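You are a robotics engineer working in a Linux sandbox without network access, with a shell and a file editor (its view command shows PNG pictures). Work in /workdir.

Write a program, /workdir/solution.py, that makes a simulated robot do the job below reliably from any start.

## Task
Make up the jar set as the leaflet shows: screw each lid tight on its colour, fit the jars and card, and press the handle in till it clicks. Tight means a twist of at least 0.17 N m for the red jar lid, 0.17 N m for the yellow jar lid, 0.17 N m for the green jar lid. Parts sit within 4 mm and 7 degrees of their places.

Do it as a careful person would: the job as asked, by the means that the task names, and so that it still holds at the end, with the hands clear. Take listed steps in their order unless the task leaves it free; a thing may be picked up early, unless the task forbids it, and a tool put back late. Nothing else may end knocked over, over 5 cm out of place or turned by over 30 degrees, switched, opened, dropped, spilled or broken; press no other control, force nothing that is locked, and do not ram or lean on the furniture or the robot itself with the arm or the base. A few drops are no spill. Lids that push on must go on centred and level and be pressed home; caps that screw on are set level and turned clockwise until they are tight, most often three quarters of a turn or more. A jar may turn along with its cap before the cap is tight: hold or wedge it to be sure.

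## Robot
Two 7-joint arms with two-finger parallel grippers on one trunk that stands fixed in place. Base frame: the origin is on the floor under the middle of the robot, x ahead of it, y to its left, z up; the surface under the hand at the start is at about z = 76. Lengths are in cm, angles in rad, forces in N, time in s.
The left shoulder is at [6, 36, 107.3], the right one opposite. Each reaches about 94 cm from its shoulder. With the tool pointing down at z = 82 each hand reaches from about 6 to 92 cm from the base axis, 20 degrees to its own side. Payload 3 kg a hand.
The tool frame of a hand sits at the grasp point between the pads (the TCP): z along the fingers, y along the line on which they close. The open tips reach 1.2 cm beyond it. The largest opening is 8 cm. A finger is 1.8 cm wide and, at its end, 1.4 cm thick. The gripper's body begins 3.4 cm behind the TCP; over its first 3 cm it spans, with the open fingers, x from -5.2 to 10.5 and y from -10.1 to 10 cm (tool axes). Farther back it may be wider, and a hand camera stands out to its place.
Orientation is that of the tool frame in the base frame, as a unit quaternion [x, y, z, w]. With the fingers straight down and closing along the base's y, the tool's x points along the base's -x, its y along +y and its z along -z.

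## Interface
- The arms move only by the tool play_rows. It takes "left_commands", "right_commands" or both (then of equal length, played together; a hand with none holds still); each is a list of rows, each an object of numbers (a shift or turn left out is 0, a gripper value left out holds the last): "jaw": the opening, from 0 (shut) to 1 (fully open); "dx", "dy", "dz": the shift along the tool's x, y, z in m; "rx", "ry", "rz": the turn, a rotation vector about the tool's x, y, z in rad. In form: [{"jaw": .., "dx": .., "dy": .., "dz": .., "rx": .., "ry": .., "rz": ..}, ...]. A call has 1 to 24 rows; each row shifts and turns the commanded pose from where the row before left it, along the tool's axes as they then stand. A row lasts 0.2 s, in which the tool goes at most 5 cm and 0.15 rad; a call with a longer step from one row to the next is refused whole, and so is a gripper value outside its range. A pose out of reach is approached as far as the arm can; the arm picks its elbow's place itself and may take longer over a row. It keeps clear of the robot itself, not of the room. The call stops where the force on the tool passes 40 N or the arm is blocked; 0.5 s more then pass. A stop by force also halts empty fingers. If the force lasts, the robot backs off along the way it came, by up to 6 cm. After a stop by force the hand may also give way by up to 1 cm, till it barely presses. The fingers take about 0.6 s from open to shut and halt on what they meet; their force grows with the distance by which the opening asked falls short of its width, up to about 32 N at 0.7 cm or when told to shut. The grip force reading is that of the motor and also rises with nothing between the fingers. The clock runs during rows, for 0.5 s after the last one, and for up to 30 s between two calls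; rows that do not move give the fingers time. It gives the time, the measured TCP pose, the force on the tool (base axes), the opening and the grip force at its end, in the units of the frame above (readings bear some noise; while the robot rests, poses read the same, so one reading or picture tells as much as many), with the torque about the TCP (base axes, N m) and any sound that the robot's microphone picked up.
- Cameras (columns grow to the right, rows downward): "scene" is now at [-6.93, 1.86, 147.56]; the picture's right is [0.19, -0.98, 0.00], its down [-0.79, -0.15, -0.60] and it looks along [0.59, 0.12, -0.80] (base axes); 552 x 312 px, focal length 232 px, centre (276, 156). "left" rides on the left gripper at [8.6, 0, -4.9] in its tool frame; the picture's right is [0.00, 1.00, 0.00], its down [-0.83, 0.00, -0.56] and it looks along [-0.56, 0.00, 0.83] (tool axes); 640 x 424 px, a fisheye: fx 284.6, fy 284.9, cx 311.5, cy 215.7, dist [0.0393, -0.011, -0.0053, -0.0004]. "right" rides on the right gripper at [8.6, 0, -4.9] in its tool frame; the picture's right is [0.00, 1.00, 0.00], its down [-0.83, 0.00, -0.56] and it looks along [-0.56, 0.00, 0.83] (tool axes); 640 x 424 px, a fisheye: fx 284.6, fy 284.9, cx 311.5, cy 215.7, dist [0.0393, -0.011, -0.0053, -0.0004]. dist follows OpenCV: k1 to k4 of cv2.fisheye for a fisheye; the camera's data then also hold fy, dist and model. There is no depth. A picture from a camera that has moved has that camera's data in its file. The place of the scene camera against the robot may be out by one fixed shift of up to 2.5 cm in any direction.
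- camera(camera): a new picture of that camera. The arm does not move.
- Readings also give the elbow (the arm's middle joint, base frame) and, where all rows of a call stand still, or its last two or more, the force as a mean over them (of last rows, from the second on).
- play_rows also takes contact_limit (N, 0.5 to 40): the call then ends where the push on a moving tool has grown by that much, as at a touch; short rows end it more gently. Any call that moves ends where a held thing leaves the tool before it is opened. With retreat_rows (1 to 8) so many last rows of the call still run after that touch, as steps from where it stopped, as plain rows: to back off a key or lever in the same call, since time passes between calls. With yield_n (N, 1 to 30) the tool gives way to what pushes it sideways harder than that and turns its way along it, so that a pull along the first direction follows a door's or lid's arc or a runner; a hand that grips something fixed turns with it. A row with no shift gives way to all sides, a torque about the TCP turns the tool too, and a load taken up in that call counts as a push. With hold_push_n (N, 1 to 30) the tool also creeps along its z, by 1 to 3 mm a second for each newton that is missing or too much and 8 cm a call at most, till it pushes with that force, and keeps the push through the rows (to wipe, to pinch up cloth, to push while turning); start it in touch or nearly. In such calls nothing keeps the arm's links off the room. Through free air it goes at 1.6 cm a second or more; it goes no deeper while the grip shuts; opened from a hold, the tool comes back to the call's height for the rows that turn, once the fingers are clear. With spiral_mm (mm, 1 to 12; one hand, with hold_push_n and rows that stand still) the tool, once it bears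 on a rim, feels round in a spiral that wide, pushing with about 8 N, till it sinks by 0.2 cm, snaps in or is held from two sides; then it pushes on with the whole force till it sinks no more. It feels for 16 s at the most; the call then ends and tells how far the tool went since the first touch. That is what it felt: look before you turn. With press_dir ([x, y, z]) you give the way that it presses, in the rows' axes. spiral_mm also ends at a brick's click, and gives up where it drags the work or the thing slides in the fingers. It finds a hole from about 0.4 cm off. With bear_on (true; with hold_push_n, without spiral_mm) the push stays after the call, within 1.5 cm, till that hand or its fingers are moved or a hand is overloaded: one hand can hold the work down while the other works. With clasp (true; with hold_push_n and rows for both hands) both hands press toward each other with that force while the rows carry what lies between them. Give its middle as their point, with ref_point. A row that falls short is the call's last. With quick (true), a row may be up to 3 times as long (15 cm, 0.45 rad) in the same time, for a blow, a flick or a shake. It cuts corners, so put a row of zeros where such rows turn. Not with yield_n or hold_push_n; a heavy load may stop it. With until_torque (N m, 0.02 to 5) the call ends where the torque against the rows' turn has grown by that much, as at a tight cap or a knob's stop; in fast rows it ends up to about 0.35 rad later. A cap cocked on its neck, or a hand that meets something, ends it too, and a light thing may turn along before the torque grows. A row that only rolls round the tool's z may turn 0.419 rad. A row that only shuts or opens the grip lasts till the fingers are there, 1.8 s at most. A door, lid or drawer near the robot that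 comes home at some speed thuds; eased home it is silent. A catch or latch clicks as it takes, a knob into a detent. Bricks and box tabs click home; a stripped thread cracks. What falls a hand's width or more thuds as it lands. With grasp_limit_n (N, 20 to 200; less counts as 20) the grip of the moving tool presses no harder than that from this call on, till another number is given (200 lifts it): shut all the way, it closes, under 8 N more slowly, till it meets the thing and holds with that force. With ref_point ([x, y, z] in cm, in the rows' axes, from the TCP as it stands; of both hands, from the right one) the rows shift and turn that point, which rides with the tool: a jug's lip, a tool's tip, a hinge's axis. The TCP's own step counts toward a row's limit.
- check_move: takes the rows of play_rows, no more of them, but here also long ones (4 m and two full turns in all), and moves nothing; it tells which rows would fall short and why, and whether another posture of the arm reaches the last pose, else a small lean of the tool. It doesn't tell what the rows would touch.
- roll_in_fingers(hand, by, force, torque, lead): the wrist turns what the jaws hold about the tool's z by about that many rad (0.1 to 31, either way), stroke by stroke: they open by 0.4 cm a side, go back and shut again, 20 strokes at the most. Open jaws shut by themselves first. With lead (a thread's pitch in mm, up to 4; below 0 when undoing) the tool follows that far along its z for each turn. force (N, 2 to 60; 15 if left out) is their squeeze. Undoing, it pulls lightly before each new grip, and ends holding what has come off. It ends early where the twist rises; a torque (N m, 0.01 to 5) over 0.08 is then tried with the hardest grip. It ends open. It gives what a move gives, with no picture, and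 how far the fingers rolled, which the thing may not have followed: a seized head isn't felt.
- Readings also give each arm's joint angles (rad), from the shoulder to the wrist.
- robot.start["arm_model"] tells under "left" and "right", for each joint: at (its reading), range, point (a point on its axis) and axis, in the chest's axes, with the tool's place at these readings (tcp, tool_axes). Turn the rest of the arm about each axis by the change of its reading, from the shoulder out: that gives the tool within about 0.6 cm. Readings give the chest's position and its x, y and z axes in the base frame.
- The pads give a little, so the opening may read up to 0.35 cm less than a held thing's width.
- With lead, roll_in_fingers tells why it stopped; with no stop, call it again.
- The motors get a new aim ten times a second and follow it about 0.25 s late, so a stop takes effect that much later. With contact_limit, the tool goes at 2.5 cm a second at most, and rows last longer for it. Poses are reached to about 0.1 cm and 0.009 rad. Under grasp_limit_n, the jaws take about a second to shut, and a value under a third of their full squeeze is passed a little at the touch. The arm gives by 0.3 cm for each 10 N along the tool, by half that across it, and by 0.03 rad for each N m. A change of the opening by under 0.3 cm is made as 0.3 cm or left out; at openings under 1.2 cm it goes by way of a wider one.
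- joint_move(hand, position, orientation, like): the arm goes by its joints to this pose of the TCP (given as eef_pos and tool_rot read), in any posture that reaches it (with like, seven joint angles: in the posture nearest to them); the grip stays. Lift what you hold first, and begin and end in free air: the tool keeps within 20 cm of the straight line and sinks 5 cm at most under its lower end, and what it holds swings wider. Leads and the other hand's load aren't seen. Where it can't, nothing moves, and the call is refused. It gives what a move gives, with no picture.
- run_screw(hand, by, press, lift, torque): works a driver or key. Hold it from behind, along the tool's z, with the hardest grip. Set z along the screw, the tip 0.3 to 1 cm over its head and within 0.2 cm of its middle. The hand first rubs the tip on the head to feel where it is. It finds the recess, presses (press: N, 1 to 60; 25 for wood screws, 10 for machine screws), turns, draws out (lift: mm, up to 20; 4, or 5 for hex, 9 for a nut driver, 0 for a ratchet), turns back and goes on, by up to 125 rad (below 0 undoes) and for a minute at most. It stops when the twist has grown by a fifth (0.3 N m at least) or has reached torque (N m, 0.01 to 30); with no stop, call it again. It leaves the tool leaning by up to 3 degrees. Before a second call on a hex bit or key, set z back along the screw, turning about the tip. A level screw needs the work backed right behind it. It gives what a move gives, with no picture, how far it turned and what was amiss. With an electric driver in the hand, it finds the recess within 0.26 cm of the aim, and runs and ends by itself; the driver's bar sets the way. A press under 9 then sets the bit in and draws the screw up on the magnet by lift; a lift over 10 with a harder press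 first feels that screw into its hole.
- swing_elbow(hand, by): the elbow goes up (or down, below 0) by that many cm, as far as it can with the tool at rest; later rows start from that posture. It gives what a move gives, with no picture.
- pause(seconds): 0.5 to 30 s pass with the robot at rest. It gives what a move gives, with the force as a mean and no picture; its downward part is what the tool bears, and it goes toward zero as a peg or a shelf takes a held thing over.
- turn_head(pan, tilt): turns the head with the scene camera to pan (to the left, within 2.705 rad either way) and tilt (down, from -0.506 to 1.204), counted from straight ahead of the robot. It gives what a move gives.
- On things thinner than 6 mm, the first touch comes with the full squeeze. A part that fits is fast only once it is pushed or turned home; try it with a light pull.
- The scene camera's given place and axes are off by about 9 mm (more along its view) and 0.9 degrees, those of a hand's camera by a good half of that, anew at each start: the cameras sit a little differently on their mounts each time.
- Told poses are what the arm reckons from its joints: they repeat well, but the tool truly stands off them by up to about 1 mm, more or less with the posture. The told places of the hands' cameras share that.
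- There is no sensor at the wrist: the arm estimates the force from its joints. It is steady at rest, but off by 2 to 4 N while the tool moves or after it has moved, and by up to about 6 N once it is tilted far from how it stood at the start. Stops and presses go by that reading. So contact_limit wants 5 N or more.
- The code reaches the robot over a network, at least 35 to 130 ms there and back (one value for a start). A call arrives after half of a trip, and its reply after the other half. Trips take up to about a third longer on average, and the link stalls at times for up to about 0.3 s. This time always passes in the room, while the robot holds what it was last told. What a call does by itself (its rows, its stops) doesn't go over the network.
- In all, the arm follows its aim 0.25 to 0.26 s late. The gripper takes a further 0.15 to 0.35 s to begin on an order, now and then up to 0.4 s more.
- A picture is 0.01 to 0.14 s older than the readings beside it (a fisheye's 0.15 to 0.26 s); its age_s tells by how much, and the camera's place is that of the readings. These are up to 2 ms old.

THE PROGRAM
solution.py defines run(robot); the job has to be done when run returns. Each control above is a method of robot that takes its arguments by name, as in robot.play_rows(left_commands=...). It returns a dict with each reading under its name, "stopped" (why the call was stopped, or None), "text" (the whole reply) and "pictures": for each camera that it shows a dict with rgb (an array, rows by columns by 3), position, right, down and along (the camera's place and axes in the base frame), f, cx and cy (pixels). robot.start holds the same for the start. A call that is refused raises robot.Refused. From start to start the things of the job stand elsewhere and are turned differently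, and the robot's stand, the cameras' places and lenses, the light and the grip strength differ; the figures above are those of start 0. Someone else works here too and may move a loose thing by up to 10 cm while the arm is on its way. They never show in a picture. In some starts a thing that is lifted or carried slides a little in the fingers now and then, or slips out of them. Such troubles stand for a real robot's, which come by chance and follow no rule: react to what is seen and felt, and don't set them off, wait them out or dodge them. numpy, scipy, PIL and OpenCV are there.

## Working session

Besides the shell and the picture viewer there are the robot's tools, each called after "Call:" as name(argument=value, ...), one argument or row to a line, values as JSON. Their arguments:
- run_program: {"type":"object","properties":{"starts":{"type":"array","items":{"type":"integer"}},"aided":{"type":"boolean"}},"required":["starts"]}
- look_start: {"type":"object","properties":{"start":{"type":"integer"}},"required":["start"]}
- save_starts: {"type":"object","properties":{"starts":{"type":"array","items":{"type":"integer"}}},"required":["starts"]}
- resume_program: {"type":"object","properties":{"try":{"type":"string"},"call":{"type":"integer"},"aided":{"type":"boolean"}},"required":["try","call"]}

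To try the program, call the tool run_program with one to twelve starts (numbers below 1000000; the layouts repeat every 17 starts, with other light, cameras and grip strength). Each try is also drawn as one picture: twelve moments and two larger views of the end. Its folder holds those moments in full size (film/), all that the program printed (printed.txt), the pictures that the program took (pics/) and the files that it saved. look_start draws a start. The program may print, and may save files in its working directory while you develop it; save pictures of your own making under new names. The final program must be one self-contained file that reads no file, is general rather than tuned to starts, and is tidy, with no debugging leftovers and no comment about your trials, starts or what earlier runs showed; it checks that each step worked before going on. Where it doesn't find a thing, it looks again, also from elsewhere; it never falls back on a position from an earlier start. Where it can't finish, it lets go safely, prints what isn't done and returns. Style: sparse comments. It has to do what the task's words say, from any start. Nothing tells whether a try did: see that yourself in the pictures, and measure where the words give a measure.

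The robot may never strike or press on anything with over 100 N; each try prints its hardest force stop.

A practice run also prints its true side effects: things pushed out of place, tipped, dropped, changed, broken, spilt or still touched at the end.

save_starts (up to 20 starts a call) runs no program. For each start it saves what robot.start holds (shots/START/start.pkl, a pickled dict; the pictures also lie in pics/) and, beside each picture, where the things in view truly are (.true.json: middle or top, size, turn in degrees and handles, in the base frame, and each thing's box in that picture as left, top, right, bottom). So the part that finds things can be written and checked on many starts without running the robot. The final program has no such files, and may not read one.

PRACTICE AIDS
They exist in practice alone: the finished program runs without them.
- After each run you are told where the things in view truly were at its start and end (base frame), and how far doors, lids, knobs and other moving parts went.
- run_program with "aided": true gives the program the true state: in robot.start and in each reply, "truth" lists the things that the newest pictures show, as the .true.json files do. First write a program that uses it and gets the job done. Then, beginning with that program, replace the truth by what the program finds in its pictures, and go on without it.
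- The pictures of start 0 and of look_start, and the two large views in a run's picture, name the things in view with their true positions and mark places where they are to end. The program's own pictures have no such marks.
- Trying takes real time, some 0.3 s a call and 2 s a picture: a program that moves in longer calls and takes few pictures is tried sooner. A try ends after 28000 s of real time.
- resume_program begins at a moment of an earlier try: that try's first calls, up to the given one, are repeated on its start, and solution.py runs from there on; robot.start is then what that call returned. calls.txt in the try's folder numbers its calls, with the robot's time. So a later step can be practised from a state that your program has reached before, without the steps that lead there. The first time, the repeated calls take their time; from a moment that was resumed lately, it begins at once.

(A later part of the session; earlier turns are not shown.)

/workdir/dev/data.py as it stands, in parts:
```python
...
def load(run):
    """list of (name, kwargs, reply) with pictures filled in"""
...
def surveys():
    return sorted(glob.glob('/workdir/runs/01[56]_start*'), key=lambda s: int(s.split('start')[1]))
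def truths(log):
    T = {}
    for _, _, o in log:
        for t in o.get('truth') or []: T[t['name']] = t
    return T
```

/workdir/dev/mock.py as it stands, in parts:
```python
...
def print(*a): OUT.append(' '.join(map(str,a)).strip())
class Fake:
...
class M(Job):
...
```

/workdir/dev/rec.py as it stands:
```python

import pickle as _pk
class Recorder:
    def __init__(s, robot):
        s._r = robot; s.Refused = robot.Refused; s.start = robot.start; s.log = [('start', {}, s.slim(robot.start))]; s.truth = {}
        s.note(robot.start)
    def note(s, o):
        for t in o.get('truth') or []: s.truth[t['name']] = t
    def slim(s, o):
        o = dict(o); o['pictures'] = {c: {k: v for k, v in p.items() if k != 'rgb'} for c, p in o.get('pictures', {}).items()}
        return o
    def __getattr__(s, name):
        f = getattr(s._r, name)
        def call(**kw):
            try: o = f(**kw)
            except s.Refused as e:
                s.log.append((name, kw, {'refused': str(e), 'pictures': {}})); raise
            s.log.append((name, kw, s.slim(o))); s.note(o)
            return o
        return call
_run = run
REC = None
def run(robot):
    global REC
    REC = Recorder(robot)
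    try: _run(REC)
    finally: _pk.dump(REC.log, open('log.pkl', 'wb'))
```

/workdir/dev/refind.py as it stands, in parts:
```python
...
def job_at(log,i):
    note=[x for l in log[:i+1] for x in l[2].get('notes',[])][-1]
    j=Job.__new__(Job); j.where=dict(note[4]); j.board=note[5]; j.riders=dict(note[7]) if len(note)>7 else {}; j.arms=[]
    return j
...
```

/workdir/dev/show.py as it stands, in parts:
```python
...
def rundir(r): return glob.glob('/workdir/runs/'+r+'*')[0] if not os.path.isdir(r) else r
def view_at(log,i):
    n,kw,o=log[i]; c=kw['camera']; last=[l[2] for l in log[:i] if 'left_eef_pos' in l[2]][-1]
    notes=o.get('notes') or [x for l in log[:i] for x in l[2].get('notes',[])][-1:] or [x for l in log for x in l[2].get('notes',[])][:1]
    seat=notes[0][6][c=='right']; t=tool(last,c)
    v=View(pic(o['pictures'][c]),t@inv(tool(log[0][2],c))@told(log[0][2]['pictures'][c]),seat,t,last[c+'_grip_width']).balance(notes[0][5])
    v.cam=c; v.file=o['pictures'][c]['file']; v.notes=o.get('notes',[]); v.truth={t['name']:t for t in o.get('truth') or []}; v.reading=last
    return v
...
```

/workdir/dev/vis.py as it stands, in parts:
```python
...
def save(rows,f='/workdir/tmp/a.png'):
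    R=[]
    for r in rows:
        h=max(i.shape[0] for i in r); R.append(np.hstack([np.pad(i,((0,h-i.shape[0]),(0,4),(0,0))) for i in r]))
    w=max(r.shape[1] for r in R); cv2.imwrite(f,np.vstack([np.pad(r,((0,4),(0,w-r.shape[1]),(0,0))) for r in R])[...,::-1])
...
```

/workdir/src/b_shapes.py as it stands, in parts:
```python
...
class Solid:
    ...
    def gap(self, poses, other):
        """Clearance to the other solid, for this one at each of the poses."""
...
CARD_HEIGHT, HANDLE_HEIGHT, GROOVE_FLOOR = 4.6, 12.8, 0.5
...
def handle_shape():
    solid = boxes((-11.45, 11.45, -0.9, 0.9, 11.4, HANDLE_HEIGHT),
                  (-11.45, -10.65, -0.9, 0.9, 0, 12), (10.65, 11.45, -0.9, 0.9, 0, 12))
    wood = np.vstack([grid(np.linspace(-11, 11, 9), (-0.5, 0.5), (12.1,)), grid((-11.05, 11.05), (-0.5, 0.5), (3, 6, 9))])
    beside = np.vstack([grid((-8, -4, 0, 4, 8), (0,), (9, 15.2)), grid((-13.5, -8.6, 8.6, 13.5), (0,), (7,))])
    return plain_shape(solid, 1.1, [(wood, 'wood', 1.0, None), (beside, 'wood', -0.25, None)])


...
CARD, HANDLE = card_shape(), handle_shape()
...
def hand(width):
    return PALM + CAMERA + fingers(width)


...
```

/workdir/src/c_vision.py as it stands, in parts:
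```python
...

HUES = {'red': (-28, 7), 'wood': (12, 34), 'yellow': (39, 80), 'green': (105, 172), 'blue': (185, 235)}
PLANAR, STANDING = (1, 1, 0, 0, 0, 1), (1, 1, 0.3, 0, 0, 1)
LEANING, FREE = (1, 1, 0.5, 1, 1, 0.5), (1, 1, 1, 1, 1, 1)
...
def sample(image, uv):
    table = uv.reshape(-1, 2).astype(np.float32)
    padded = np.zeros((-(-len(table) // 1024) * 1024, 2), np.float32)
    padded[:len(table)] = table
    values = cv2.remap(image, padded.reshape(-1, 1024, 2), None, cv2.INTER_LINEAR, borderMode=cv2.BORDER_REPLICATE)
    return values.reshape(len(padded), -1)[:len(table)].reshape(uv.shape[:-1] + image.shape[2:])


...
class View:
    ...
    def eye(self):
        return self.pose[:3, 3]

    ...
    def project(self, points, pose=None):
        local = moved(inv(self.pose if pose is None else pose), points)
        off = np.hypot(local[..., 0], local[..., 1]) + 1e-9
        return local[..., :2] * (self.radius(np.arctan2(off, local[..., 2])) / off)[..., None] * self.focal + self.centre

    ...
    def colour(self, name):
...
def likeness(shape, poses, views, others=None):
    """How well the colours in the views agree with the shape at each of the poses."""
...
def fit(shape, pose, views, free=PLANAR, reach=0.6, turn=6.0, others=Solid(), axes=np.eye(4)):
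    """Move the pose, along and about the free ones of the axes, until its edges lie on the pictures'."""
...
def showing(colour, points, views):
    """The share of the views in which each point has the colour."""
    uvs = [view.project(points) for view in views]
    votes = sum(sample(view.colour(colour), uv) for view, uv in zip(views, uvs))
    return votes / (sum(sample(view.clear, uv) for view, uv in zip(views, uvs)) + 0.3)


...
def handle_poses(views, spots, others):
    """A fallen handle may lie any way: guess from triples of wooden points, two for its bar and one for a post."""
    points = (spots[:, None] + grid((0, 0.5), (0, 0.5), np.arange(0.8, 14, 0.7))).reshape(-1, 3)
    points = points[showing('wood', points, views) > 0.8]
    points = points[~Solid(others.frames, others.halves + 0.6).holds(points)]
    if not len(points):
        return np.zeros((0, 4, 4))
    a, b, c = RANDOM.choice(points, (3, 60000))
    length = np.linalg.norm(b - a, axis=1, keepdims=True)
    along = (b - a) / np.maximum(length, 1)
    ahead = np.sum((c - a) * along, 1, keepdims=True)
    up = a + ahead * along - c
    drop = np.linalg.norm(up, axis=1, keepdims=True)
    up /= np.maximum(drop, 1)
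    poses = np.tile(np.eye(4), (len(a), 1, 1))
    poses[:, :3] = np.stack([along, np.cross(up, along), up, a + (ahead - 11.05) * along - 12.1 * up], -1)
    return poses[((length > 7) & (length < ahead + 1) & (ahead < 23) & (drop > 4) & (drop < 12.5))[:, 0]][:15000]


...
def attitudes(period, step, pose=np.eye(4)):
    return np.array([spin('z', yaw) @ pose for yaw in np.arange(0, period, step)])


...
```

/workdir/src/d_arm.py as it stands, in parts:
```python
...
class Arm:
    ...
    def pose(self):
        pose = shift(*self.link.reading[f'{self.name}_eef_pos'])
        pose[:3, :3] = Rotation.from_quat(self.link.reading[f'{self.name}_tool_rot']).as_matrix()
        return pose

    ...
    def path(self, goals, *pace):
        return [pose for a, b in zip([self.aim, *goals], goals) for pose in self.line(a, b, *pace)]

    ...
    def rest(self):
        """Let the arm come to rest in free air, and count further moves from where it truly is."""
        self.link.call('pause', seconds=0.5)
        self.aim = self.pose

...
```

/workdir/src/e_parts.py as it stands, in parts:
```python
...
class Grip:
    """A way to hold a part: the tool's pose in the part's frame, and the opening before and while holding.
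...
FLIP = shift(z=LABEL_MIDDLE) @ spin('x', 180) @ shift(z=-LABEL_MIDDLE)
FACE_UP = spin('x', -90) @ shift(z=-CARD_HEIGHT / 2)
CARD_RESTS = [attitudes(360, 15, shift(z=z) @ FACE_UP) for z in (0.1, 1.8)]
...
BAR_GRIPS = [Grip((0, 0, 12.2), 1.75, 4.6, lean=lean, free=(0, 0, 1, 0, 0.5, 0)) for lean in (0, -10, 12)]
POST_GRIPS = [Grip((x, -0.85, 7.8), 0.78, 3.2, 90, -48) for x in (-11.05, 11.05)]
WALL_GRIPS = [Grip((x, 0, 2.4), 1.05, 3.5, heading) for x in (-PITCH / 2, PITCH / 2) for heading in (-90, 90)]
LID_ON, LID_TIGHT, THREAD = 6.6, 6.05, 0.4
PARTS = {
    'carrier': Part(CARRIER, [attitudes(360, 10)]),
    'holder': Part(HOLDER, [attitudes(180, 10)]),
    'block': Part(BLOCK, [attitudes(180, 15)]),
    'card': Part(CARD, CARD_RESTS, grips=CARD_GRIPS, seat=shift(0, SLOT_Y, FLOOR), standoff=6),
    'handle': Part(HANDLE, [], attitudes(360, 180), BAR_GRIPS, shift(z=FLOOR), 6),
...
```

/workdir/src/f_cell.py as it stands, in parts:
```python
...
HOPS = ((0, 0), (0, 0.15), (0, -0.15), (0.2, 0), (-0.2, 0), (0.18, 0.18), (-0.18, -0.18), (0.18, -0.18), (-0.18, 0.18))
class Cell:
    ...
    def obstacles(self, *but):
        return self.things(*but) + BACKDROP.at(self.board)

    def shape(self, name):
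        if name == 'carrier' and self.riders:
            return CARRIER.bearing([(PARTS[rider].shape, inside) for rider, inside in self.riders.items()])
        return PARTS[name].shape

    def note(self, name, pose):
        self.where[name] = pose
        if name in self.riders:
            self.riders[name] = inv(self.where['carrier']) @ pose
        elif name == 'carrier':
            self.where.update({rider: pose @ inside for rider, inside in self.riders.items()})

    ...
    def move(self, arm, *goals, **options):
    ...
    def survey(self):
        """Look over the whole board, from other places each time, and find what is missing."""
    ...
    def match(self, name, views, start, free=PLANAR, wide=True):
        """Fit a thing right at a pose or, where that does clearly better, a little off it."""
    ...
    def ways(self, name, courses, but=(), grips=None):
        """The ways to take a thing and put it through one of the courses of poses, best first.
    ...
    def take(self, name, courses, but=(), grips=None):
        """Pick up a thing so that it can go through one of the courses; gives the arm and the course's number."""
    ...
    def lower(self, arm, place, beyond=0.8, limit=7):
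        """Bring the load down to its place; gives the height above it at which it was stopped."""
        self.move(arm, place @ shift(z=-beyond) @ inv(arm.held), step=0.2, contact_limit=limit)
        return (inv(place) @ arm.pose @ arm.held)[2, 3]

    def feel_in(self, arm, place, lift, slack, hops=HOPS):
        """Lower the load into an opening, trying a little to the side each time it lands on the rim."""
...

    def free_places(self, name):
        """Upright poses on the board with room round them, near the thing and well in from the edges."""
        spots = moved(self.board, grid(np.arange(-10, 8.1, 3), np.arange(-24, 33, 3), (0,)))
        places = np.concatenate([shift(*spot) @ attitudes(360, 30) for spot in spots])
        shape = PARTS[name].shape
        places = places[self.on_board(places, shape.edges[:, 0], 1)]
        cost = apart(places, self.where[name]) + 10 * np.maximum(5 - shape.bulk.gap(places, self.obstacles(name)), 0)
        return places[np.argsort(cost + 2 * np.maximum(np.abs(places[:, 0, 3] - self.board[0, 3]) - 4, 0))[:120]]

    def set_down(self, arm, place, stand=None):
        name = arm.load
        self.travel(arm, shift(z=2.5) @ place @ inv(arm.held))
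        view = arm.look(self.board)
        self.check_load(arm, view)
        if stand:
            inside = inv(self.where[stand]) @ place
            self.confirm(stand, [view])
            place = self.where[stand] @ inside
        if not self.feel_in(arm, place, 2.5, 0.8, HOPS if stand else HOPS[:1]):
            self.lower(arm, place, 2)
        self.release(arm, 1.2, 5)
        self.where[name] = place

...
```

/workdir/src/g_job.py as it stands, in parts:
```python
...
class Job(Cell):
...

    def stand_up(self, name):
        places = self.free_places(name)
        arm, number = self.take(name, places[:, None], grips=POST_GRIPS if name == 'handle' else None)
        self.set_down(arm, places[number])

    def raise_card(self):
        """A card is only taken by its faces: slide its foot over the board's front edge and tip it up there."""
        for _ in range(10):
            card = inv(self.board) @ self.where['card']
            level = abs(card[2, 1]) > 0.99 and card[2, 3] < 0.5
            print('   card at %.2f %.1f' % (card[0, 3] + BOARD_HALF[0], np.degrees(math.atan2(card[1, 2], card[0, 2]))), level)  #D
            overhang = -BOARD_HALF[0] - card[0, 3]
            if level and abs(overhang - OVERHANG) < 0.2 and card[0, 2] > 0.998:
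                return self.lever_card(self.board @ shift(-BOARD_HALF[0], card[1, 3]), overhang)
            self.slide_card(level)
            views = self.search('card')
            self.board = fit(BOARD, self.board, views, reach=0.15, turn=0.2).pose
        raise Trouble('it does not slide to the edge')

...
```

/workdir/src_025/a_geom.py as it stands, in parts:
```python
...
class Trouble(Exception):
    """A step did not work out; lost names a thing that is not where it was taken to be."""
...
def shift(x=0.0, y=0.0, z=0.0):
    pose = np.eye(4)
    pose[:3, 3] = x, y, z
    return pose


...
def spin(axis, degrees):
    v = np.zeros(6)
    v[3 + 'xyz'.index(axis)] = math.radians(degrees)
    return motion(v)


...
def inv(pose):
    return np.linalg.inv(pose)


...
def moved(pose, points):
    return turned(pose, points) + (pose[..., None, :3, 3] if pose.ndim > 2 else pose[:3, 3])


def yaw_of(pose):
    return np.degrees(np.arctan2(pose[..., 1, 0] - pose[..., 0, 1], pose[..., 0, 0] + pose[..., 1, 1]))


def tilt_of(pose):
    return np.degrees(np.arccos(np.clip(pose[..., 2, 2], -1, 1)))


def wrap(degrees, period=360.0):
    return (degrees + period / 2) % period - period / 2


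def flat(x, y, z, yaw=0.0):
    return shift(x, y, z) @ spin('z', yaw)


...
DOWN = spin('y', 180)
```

View /workdir/tmp/a.png

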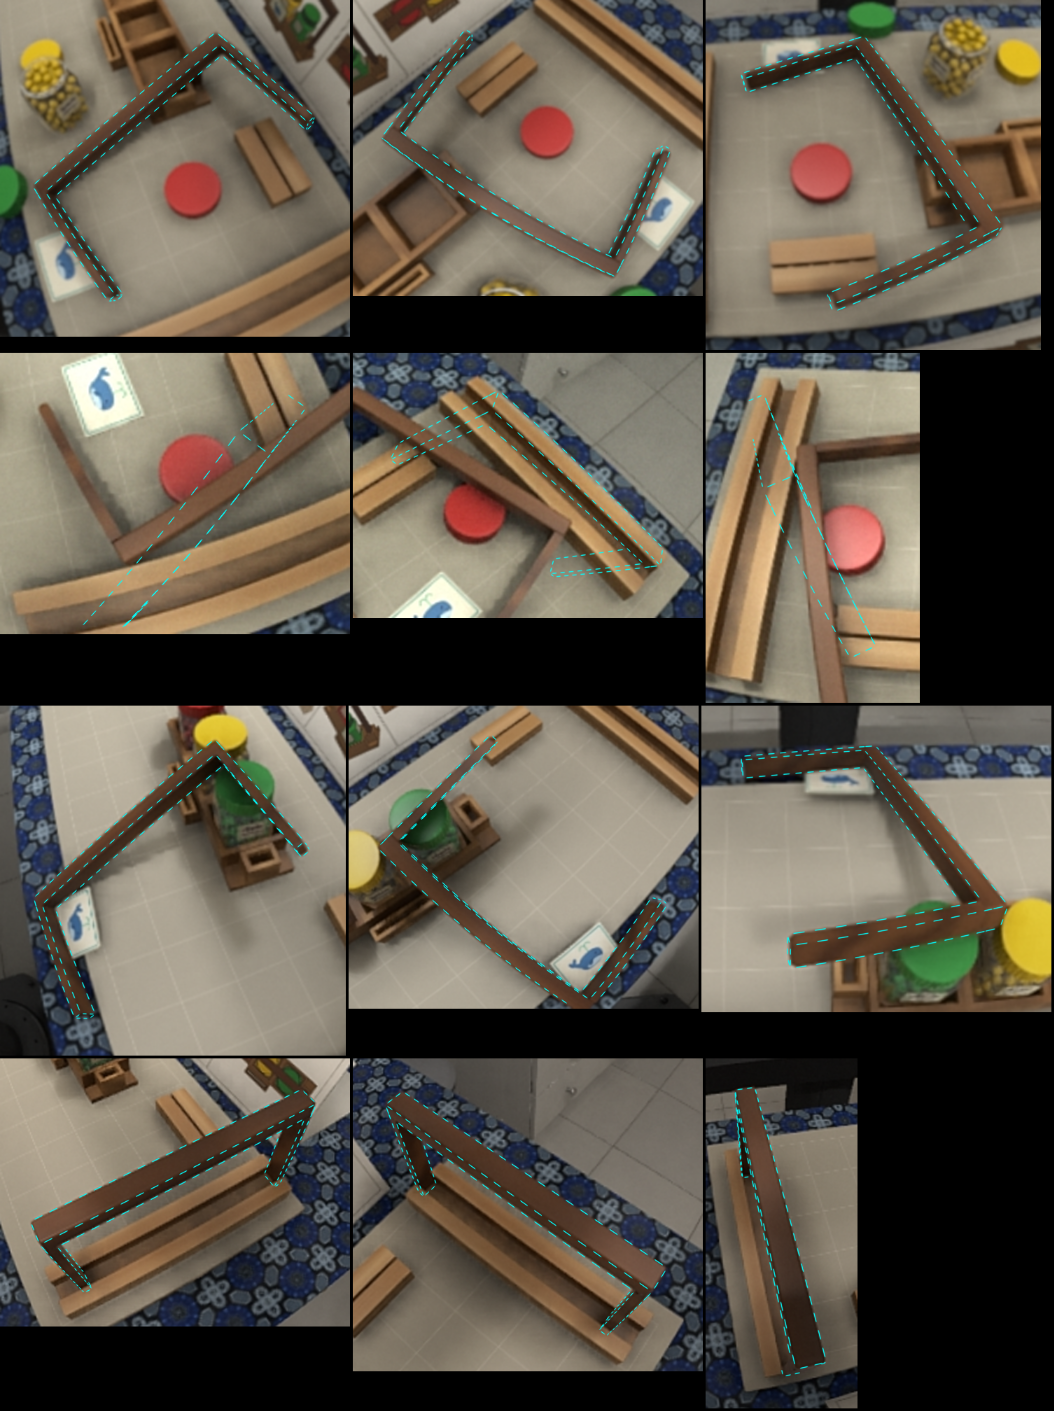

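```bash
cd /workdir && cat > /tmp/t.py <<'EOF'
import sys; sys.path.insert(0,'/workdir/dev')
from refind import *
log=load(rundir('026_start12')); views=[view_at(log,i) for i in (852,855,859)]; j=job_at(log,852)
true=[x for x in log[859][2]['notes'] if x[0]=='refound'][0][2]
pts=moved(true,HANDLE.probes[0][0]); print(showing('wood',pts,views)); print(likeness(HANDLE,true[None],views))
s=fit(HANDLE,true,views,FREE,.3,3); print(s.share,s.count)
for v in views:
    uv=v.project(pts); rgb=sample(v.rgb,uv); hsv=cv2.cvtColor((rgb/150)[None],cv2.COLOR_RGB2HSV)[0]; print(np.percentile(hsv,[10,50,90],axis=0).T.ravel())
save([[np.dstack([v.colour('wood')*255]*3).astype(np.uint8)[::-1,::-1] for v in views]])
EOF
python /tmp/t.py
```

```text
[0.78 0.88 0.91 0.91 0.78 0.77 0.65 0.67 0.74 0.64 0.86 0.88 0.91 0.91 0.91 0.91 0.91 0.91 0.6  0.75 0.61 0.61 0.72 0.56 0.91 0.61 0.91 0.86 0.48 0.91]
[0.78]
0.8666666666666667 338
[14.06 17.12 19.59  0.3   0.34  0.39  0.44  0.57  0.63]
[ 8.99 19.27 21.62  0.19  0.36  0.41  0.51  0.65  0.72]
[ 9.9  15.57 17.34  0.23  0.3   0.36  0.4   0.59  0.72]
```

View /workdir/tmp/a.png

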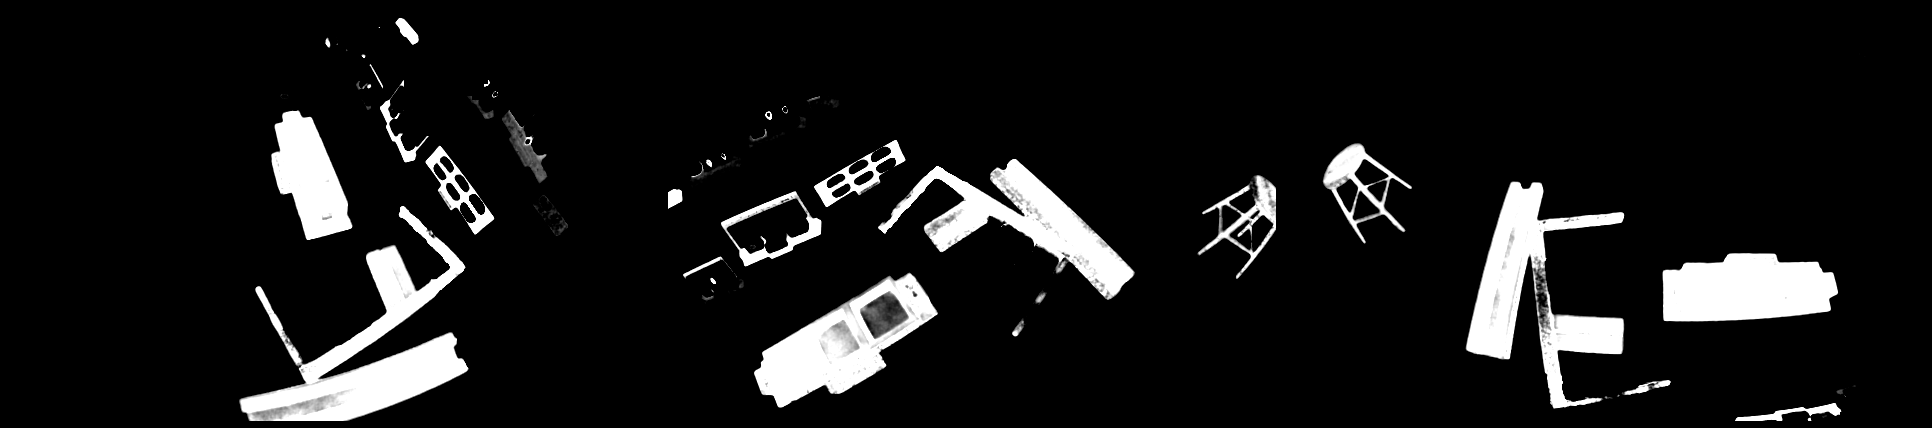

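```bash
cd /workdir && cat > /tmp/t.py <<'EOF'
import sys; sys.path.insert(0,'/workdir/dev')
from refind import *
for d in sorted(glob.glob('/workdir/runs/02[45]*')):
    log=load(d); cams=[i for i,l in enumerate(log) if l[0]=='camera'][:8]; views=[view_at(log,i) for i in cams]
    w=[x for l in log for x in l[2].get('notes',[]) if x[0]=='found'][0][4]; out=d[-3:]
    for n in ('handle','holder','carrier','red lid'):
        pts=moved(w[n],PARTS[n].shape.probes[0][0]); H=[]
        for v in views:
            uv=v.project(pts); ok=sample(v.clear,uv)>.99
            if ok.any(): H.append(cv2.cvtColor((sample(v.rgb,uv)[ok]/150)[None],cv2.COLOR_RGB2HSV)[0])
        H=np.vstack(H); H[:,0]=wrap(H[:,0]); p=np.percentile(H,[8,50,92],axis=0)
        out+=' | %s h %d %d %d s %.2f v %.2f'%(n[:4],*p[:,0],p[1,1],p[1,2])
    print(out)
EOF
python /tmp/t.py
```

```text
104 | hand h 17 21 24 s 0.47 v 0.37 | hold h 25 29 30 s 0.39 v 0.69 | carr h 24 27 30 s 0.42 v 0.81 | red  h -4 -1 2 s 0.64 v 1.11
105 | hand h 8 19 22 s 0.45 v 0.42 | hold h 25 28 30 s 0.40 v 0.70 | carr h 23 27 29 s 0.42 v 0.79 | red  h -2 -1 0 s 0.68 v 0.98
106 | hand h 18 20 23 s 0.49 v 0.38 | hold h 23 28 30 s 0.41 v 0.65 | carr h 24 27 29 s 0.43 v 0.80 | red  h -4 -1 4 s 0.64 v 0.89
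107 | hand h 15 20 23 s 0.45 v 0.40 | hold h 23 28 30 s 0.38 v 0.65 | carr h 24 27 29 s 0.42 v 0.81 | red  h -4 -1 1 s 0.63 v 1.10
110 | hand h 16 21 24 s 0.48 v 0.33 | hold h 25 29 31 s 0.39 v 0.59 | carr h 23 27 30 s 0.42 v 0.81 | red  h -5 -2 2 s 0.64 v 0.83
111 | hand h 14 20 24 s 0.46 v 0.41 | hold h 25 28 30 s 0.40 v 0.62 | carr h 23 26 29 s 0.43 v 0.78 | red  h -2 0 1 s 0.69 v 1.00
103 | hand h 13 19 23 s 0.46 v 0.39 | hold h 21 28 30 s 0.41 v 0.68 | carr h 23 27 29 s 0.46 v 0.75 | red  h -3 0 0 s 0.68 v 0.87
109 | hand h 8 19 22 s 0.45 v 0.42 | hold h 25 28 30 s 0.40 v 0.66 | carr h 23 27 30 s 0.42 v 0.84 | red  h -6 -1 3 s 0.66 v 1.04
112 | hand h 17 21 24 s 0.46 v 0.38 | hold h 24 29 31 s 0.41 v 0.63 | carr h 23 27 29 s 0.44 v 0.67 | red  h -3 -1 1 s 0.65 v 0.95
113 | hand h 17 21 24 s 0.47 v 0.39 | hold h 25 29 31 s 0.40 v 0.67 | carr h 24 27 29 s 0.41 v 0.87 | red  h -4 -1 2 s 0.65 v 1.05
114 | hand h 16 20 23 s 0.48 v 0.36 | hold h 23 28 30 s 0.40 v 0.62 | carr h 22 26 29 s 0.43 v 0.79 | red  h -5 0 3 s 0.66 v 1.00
115 | hand h 15 20 23 s 0.45 v 0.41 | hold h 23 29 31 s 0.39 v 0.67 | carr h 23 27 30 s 0.41 v 0.80 | red  h -3 -1 0 s 0.67 v 0.96
116 | hand h 17 21 24 s 0.46 v 0.39 | hold h 25 29 31 s 0.40 v 0.62 | carr h 25 27 30 s 0.46 v 0.76 | red  h -5 -1 3 s 0.65 v 1.12
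117 | hand h 16 20 22 s 0.45 v 0.35 | hold h 24 28 31 s 0.39 v 0.59 | carr h 23 27 29 s 0.42 v 0.74 | red  h -3 -1 2 s 0.66 v 0.88
118 | hand h 17 21 23 s 0.47 v 0.36 | hold h 26 29 31 s 0.41 v 0.52 | carr h 24 28 30 s 0.44 v 0.66 | red  h -2 0 1 s 0.68 v 0.90
119 | hand h 17 20 23 s 0.48 v 0.39 | hold h 25 29 30 s 0.41 v 0.59 | carr h 24 27 29 s 0.42 v 0.80 | red  h -5 0 4 s 0.66 v 1.03
122 | hand h 17 20 23 s 0.46 v 0.36 | hold h 25 28 30 s 0.40 v 0.56 | carr h 22 27 29 s 0.43 v 0.76 | red  h -2 -1 1 s 0.68 v 0.88
124 | hand h 16 21 24 s 0.48 v 0.40 | hold h 25 29 32 s 0.41 v 0.67 | carr h 24 27 30 s 0.43 v 0.80 | red  h -3 -1 3 s 0.64 v 1.13
```

```bash
cd /workdir && python - <<'EOF'
s=open('src/c_vision.py').read()
s=s.replace("HUES = {'red': (-28, 7), 'wood': (12, 34), 'yellow': (39, 80), 'green': (105, 172), 'blue': (185, 235)}",
"HUES = {'red': (-28, 7), 'dark wood': (8, 24), 'wood': (12, 34), 'yellow': (39, 80), 'green': (105, 172),\n        'blue': (185, 235)}")
s=s.replace("points[showing('wood', points, views) > 0.8]","points[showing('dark wood', points, views) > 0.65]")
open('src/c_vision.py','w').write(s)
s=open('src/b_shapes.py').read()
s=s.replace("[(wood, 'wood', 1.0, None), (beside, 'wood', -0.25, None)]","[(wood, 'dark wood', 1.0, None), (beside, 'dark wood', -0.25, None)]")
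open('src/b_shapes.py','w').write(s)
s=open('dev/refind.py').read()
s=s.replace("""    T={}
    for v in views""","""    if ok: s_=j.match(name,views,j.where[name],FREE,False)
    T={}
    for v in views""")
open('dev/refind.py','w').write(s)
EOF
for a in "026_start0 handle 813 816 820" "026_start12 handle 852 855 859" "027_start115 handle 383 386 390" "025_start119 handle 543 546 550" "025_start124 handle 519 522 525"; do python dev/refind.py $a 2>&1 | grep -v "^ \[\|^\[\[" | tail -6; done; python dev/resurvey.py 025 024 | sed "s/\['card.*\('handle[^']*', 'handle[^']*', 'handle[^']*'\).*card yaw/\1/"
```

```text
   confirm handle 0.43/117/0.06 tilt 0.0
   confirm handle 0.35/92/0.16 tilt 1.3
   confirm handle 0.39/106/0.18 tilt 3.9
found True 1.1s
   confirm handle 0.69/277/0.84 tilt 89.3
[51.0, -9.7, 80.2] 16.0 90 [  0.1   -0.2    0.08 -10.08  -0.59]
   confirm handle 0.36/117/0.04 tilt 0.0
   confirm handle 0.43/131/0.01 tilt 0.3
   confirm handle 0.45/144/0.02 tilt 0.9
found True 1.2s
   confirm handle 0.87/322/0.90 tilt 82.3
[60.4, -17.3, 78.8] 15.0 82 [-0.19  0.1   0.1   1.12  0.25]
   confirm handle 0.34/98/0.00 tilt 0.0
   confirm handle 0.38/120/0.02 tilt 9.1
   confirm handle 0.37/123/0.05 tilt 11.4
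found True 1.1s
   confirm handle 0.74/284/0.91 tilt 94.2
[54.1, -4.7, 82.0] 9.0 93 [  0.05  -0.1    0.12 -25.67   1.26]
   confirm handle 0.78/247/0.85 tilt 0.0
   confirm handle 0.38/86/0.04 tilt 0.9
   confirm handle 0.34/77/0.02 tilt 1.2
found True 1.2s
   confirm handle 0.83/262/0.86 tilt 0.3
[52.6, -24.5, 83.8] 0.0 0 [0.06 0.02 0.   0.02 0.  ]
   confirm handle 0.42/123/0.07 tilt 0.0
   confirm handle 0.26/50/0.00 tilt 3.8
   confirm handle 0.28/54/0.01 tilt 0.8
found False 0.5s
025_start103 18s missing [] worst 0.08 'handle 0.82/346/0.81', 'handle 0.41/307/0.02', 'handle 0.39/291/0.01' -90
025_start109 18s missing [] worst 0.10 'handle 0.86/349/0.81', 'handle 0.35/279/0.03', 'handle 0.37/296/0.01' -90
025_start112 17s missing [] worst 0.12 'handle 0.82/327/0.81', 'handle 0.37/248/0.06', 'handle 0.39/261/0.06' -90
025_start113 19s missing [] worst 0.08 'handle 0.85/345/0.76', 'handle 0.41/312/0.01', 'handle 0.40/311/0.02' -90
025_start114 20s missing [] worst 0.09 'handle 0.81/325/0.85', 'handle 0.44/335/0.02', 'handle 0.44/335/0.02' -90
025_start115 19s missing [] worst 0.11 'handle 0.80/313/0.83', 'handle 0.40/320/0.02', 'handle 0.41/326/0.02' -90
025_start116 15s missing [] worst 0.09 'handle 0.86/346/0.77', 'handle 0.30/149/0.05', 'handle 0.31/155/0.03' -90
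025_start117 18s missing [] worst 0.10 'handle 0.82/335/0.87', 'handle 0.37/277/0.01', 'handle 0.36/276/0.03' -89
025_start118 17s missing [] worst 0.16 'handle 0.87/309/0.85', 'handle 0.36/243/0.06', 'handle 0.36/241/0.03' -89
025_start119 17s missing [] worst 0.12 'handle 0.86/301/0.87', 'handle 0.41/321/0.01', 'handle 0.42/331/0.01' -89
025_start122 17s missing [] worst 0.12 'handle 0.80/308/0.83', 'handle 0.36/271/0.04', 'handle 0.36/282/0.03' -90
025_start124 17s missing [] worst 0.11 'handle 0.81/302/0.77', 'handle 0.44/297/0.03', 'handle 0.43/292/0.03' -90
024_start104 16s missing [] worst 0.17 'handle 0.79/257/0.78', 'handle 0.38/279/0.00', 'handle 0.37/287/0.02' -90
024_start105 17s missing [] worst 0.10 'handle 0.84/351/0.80', 'handle 0.33/245/0.04', 'handle 0.37/279/0.03' -90
024_start106 18s missing [] worst 0.09 'handle 0.84/309/0.87', 'handle 0.39/303/0.00', 'handle 0.41/324/0.01' -89
024_start107 18s missing [] worst 0.17 'handle 0.74/279/0.85', 'handle 0.36/252/0.05', 'handle 0.41/298/0.06' -90
024_start110 18s missing [] worst 0.17 'handle 0.73/220/0.85', 'handle 0.40/295/0.03', 'handle 0.40/289/0.04' -89
024_start111 18s missing [] worst 0.07 'handle 0.81/329/0.76', 'handle 0.39/283/0.01', 'handle 0.39/302/0.01' -90
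```

```bash
cd /workdir && python - <<'EOF'
s=open('src/e_parts.py').read()
s=s.replace("""POST_GRIPS = [Grip((x, -0.85, 7.8), 0.78, 3.2, 90, -48) for x in (-11.05, 11.05)]
""","""POST_GRIPS = [Grip((x, -0.85, z), 0.78, 3.2, 90 * side, -lean * side, -lean / 10)
              for x in (-11.05, 11.05) for z in (8.2, 5.5) for side in (-1, 1) for lean in (35, 47, 58, 75, 90, 110)]
POST_GRIPS = [grip for grip in POST_GRIPS if hand(grip.opening).gap(grip.pose, HANDLE.bulk) > 0.1]
""")
s=s.replace("FACE_UP = ","HANDLE_FLAT = shift(z=0.9) @ spin('x', -90) @ shift(z=-HANDLE_HEIGHT / 2)\nFACE_UP = ",1)
open('src/e_parts.py','w').write(s)
s=open('src/f_cell.py').read()
s=s.replace('''    def free_places(self, name):
        """Upright poses on''','''    def free_places(self, name, attitude=np.eye(4)):
        """Poses on''')
s=s.replace("shift(*spot) @ attitudes(360, 30) for spot in spots","shift(*spot) @ attitudes(360, 30, attitude) for spot in spots")
s=s.replace('''        if not self.feel_in(arm, place, 2.5, 0.8, HOPS if stand else HOPS[:1]):
            self.lower(arm, place, 2)
''','''        if not (stand and self.feel_in(arm, place, 2.5, 0.8)):
            self.move(arm, shift(z=2.5) @ place @ inv(arm.held), step=1)
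            arm.rest()
            self.move(arm, shift(z=-4.5) @ arm.aim, step=0.2, contact_limit=7)
''')
open('src/f_cell.py','w').write(s)
s=open('src/g_job.py').read()
a=s.index("    def stand_up(self, name):"); b=s.index("    def raise_card(self):")
s=s[:a]+'''    def stand_up(self, name):
        """Set a fallen thing upright on a free place; a handle that lies awkwardly is first laid flat there."""
        places, grips = self.free_places(name), POST_GRIPS if name == 'handle' else None
        awkward = grips and not any(way[0] < 9 for way in self.ways(name, places[:, None], grips=grips)[:1])
        if awkward:
            places = self.free_places(name, HANDLE_FLAT)
        arm, number = self.take(name, places[:, None], grips=grips)
        self.set_down(arm, places[number])
        if awkward:
            raise Trouble('it is still lying', name)

'''+s[b:]
open('src/g_job.py','w').write(s)
EOF
cat > dev/hfeas.py <<'EOF'
import sys; sys.path.insert(0,'/workdir/dev')
from mock import *
from mock import _p
_p(len(POST_GRIPS),[(g.pose[0,3].round(),g.pose[2,3].round(1),round(float(tilt_of(g.pose@DOWN))),round(float(g.pose[1,2]),1)) for g in POST_GRIPS if g.pose[0,3]>0])
rng=np.random.default_rng(1)
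for r in data.surveys():
    n=int(r.split('start')[1])
    if n not in (0,1,5,9,12): continue
    st=pickle.load(open(f'/workdir/shots/{n}/start.pkl','rb')); j=M(Fake(st)); j.T=data.truths(data.load(r)); j.survey()
    for nm,p in PARTS.items():
        if p.seat is not None and nm!='handle': j.riders[nm]=p.seat
    j.note('carrier',j.where['carrier']); out=[]; t0=time.time()
    while len(out)<10:
        p=j.board@flat(rng.uniform(-6,6),rng.uniform(-27,-8),0,rng.choice([0,180])+rng.normal()*25)@shift(z=(h:=rng.choice([0,1,2])))@spin('x',h*9*rng.choice([-1,1]))@HANDLE_FLAT
        if HANDLE.bulk.gap(p,j.obstacles('handle'))[0]<0: continue
        j.where['handle']=p
        w=j.ways('handle',j.free_places('handle')[:,None],grips=POST_GRIPS); w2=j.ways('handle',j.free_places('handle',HANDLE_FLAT)[:,None],grips=POST_GRIPS)
        out.append('y%d:%s/%s'%(yaw_of(p@inv(HANDLE_FLAT)),'%.1f'%w[0][0] if w else '-','%.1f'%w2[0][0] if w2 else '-'))
    _p(n,'%.0fs'%(time.time()-t0),*out)
EOF
timeout 570 python dev/hfeas.py
```

```text
38 [(np.float64(11.0), np.float64(8.2), 47, 0.7), (np.float64(11.0), np.float64(8.2), 58, 0.8), (np.float64(11.0), np.float64(8.2), 75, 1.0), (np.float64(11.0), np.float64(8.2), 90, 1.0), (np.float64(11.0), np.float64(8.2), 110, 0.9), (np.float64(11.0), np.float64(8.2), 47, 0.7), (np.float64(11.0), np.float64(8.2), 58, 0.8), (np.float64(11.0), np.float64(8.2), 75, 1.0), (np.float64(11.0), np.float64(8.2), 90, 1.0), (np.float64(11.0), np.float64(8.2), 110, 0.9), (np.float64(11.0), np.float64(5.5), 47, 0.7), (np.float64(11.0), np.float64(5.5), 58, 0.8), (np.float64(11.0), np.float64(5.5), 75, 1.0), (np.float64(11.0), np.float64(5.5), 90, 1.0), (np.float64(11.0), np.float64(5.5), 110, 0.9), (np.float64(11.0), np.float64(5.5), 58, 0.8), (np.float64(11.0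), np.float64(5.5), 75, 1.0), (np.float64(11.0), np.float64(5.5), 90, 1.0), (np.float64(11.0), np.float64(5.5), 110, 0.9)]
0 8s y161:0.8/0.3 y178:1.0/0.3 y-173:0.6/0.2 y4:0.7/0.1 y-167:1.0/0.3 y-154:1.4/0.1 y12:3.1/0.2 y-4:0.8/0.2 y20:0.6/0.3 y-168:1.1/0.3
1 8s y-176:0.6/0.5 y13:1.2/0.6 y11:1.0/0.6 y-9:4.9/0.6 y32:1.0/0.7 y156:1.0/0.7 y-164:0.8/0.7 y4:1.3/0.5 y-166:0.7/0.6 y11:-/0.6
5 8s y18:4.6/0.7 y-179:0.7/0.6 y5:3.1/0.6 y-175:4.2/0.5 y-17:5.0/0.6 y18:5.1/0.7 y1:-/0.6 y-179:1.1/0.6 y-160:0.8/0.6 y-6:-/0.6
9 8s y-21:1.0/0.6 y172:1.0/0.6 y170:0.7/0.6 y-177:4.5/0.5 y-164:1.3/0.5 y172:10.2/0.6 y178:0.7/0.5 y-170:0.6/0.5 y147:1.3/0.7 y168:3.2/0.6
12 8s y-160:0.5/0.2 y-178:2.2/0.2 y-168:1.3/0.2 y-3:0.6/0.2 y-164:1.9/0.2 y-179:5.7/0.2 y-177:0.9/0.4 y-152:0.4/0.2 y-175:0.8/0.4 y-169:0.6/0.3
```

```bash
cd /workdir && ls && cat build.sh exp.sh && wc -l src/* dev/*.py && cat dev/ex8.py
```

```text
__pycache__
build.sh
dev
exp.sh
pics
runs
shots
solution.py
src
src_022
src_023
src_025
start0
tmp
#!/bin/bash
cd /workdir
if [ "$1" = final ]; then cat src/[a-z]_*.py | grep -v '#D$' > solution.py; else cat src/[a-z]_*.py dev/dbg.py dev/rec.py > solution.py; fi
python -m py_compile solution.py && wc -l solution.py
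#!/bin/bash
cd /workdir; cat src/[a-z]_*.py dev/dbg.py dev/$1.py dev/rec.py > solution.py; python -m py_compile solution.py && wc -l solution.py
    87 src/a_geom.py
   234 src/b_shapes.py
   416 src/c_vision.py
   147 src/d_arm.py
    68 src/e_parts.py
   406 src/f_cell.py
   396 src/g_job.py
    23 dev/brief.py
    73 dev/cal1.py
     8 dev/calls.py
    39 dev/camlib.py
    22 dev/carerr.py
    25 dev/data.py
    27 dev/dbg.py
     9 dev/dbgnames.py
    10 dev/endtruth.py
    18 dev/ex1.py
    21 dev/ex2.py
    37 dev/ex3.py
    26 dev/ex4.py
    38 dev/ex5.py
    21 dev/ex6.py
    25 dev/ex7.py
    36 dev/ex8.py
    52 dev/exlib.py
    22 dev/exp1.py
    23 dev/exp2.py
    44 dev/gather.py
    19 dev/hfeas.py
    17 dev/inhand.py
    15 dev/lay.py
    21 dev/meas.py
    10 dev/meas2.py
     9 dev/meas3.py
    62 dev/mock.py
    11 dev/mont.py
    16 dev/odd.py
     9 dev/old.py
    27 dev/rec.py
    20 dev/rect.py
    24 dev/refind.py
    30 dev/resurvey.py
    19 dev/show.py
    18 dev/tipm.py
    21 dev/tq.py
    41 dev/vis.py
  2742 total


def drop(job, name, height, rng):
    places = job.free_places(name)
    places = places[rng.permutation(len(places))[:30]]
    arm, number = job.take(name, places[:, None])
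    job.travel(arm, shift(z=height) @ places[number] @ spin('x', rng.choice([-14, 14])) @ inv(arm.held))
    arm.load = None
    arm.jaws(6)
    arm.rest()
    job.move(arm, shift(z=5) @ arm.aim)
    job.search(name)

def run(robot):
    start = robot.pause(seconds=0.5)
    start['pictures'] = {c: robot.camera(camera=c)['pictures'][c] for c in ('scene', 'left', 'right')}
    robot.start = start
    job = Job(robot)
    for arm in job.arms:
        arm.plain = [0.185, -0.01, 0.093, 2.056, 0.0, 1.094, 0.274] if arm.name == 'left' else [0.15, -0.243, 0.129, 2.262, 0.035, 1.121, 0.26]
        arm.jaws(8)
    rng = np.random.default_rng(int(robot.start['left_eef_pos'][0] * 100) + SEED)
    job.survey()
    for name in job.where:
        if PARTS[name].seat is not None and job.in_seat(name): job.riders[name] = inv(job.where['carrier']) @ job.where[name]
    print('riders', list(job.riders))
    for name, step in TRIALS(job):
        try:
            drop(job, name, 3.0, rng)
        except Trouble as t:
            print('drop:', t); job.recover(name, 0, name)
        print('RESULT', name, job.persist(step, name))
    for arm in job.arms: job.park(arm)
TRIALS = lambda job: [('card', job.fit_card), ('handle', job.fit_handle)]
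SEED = 0
TRIES = 3
```

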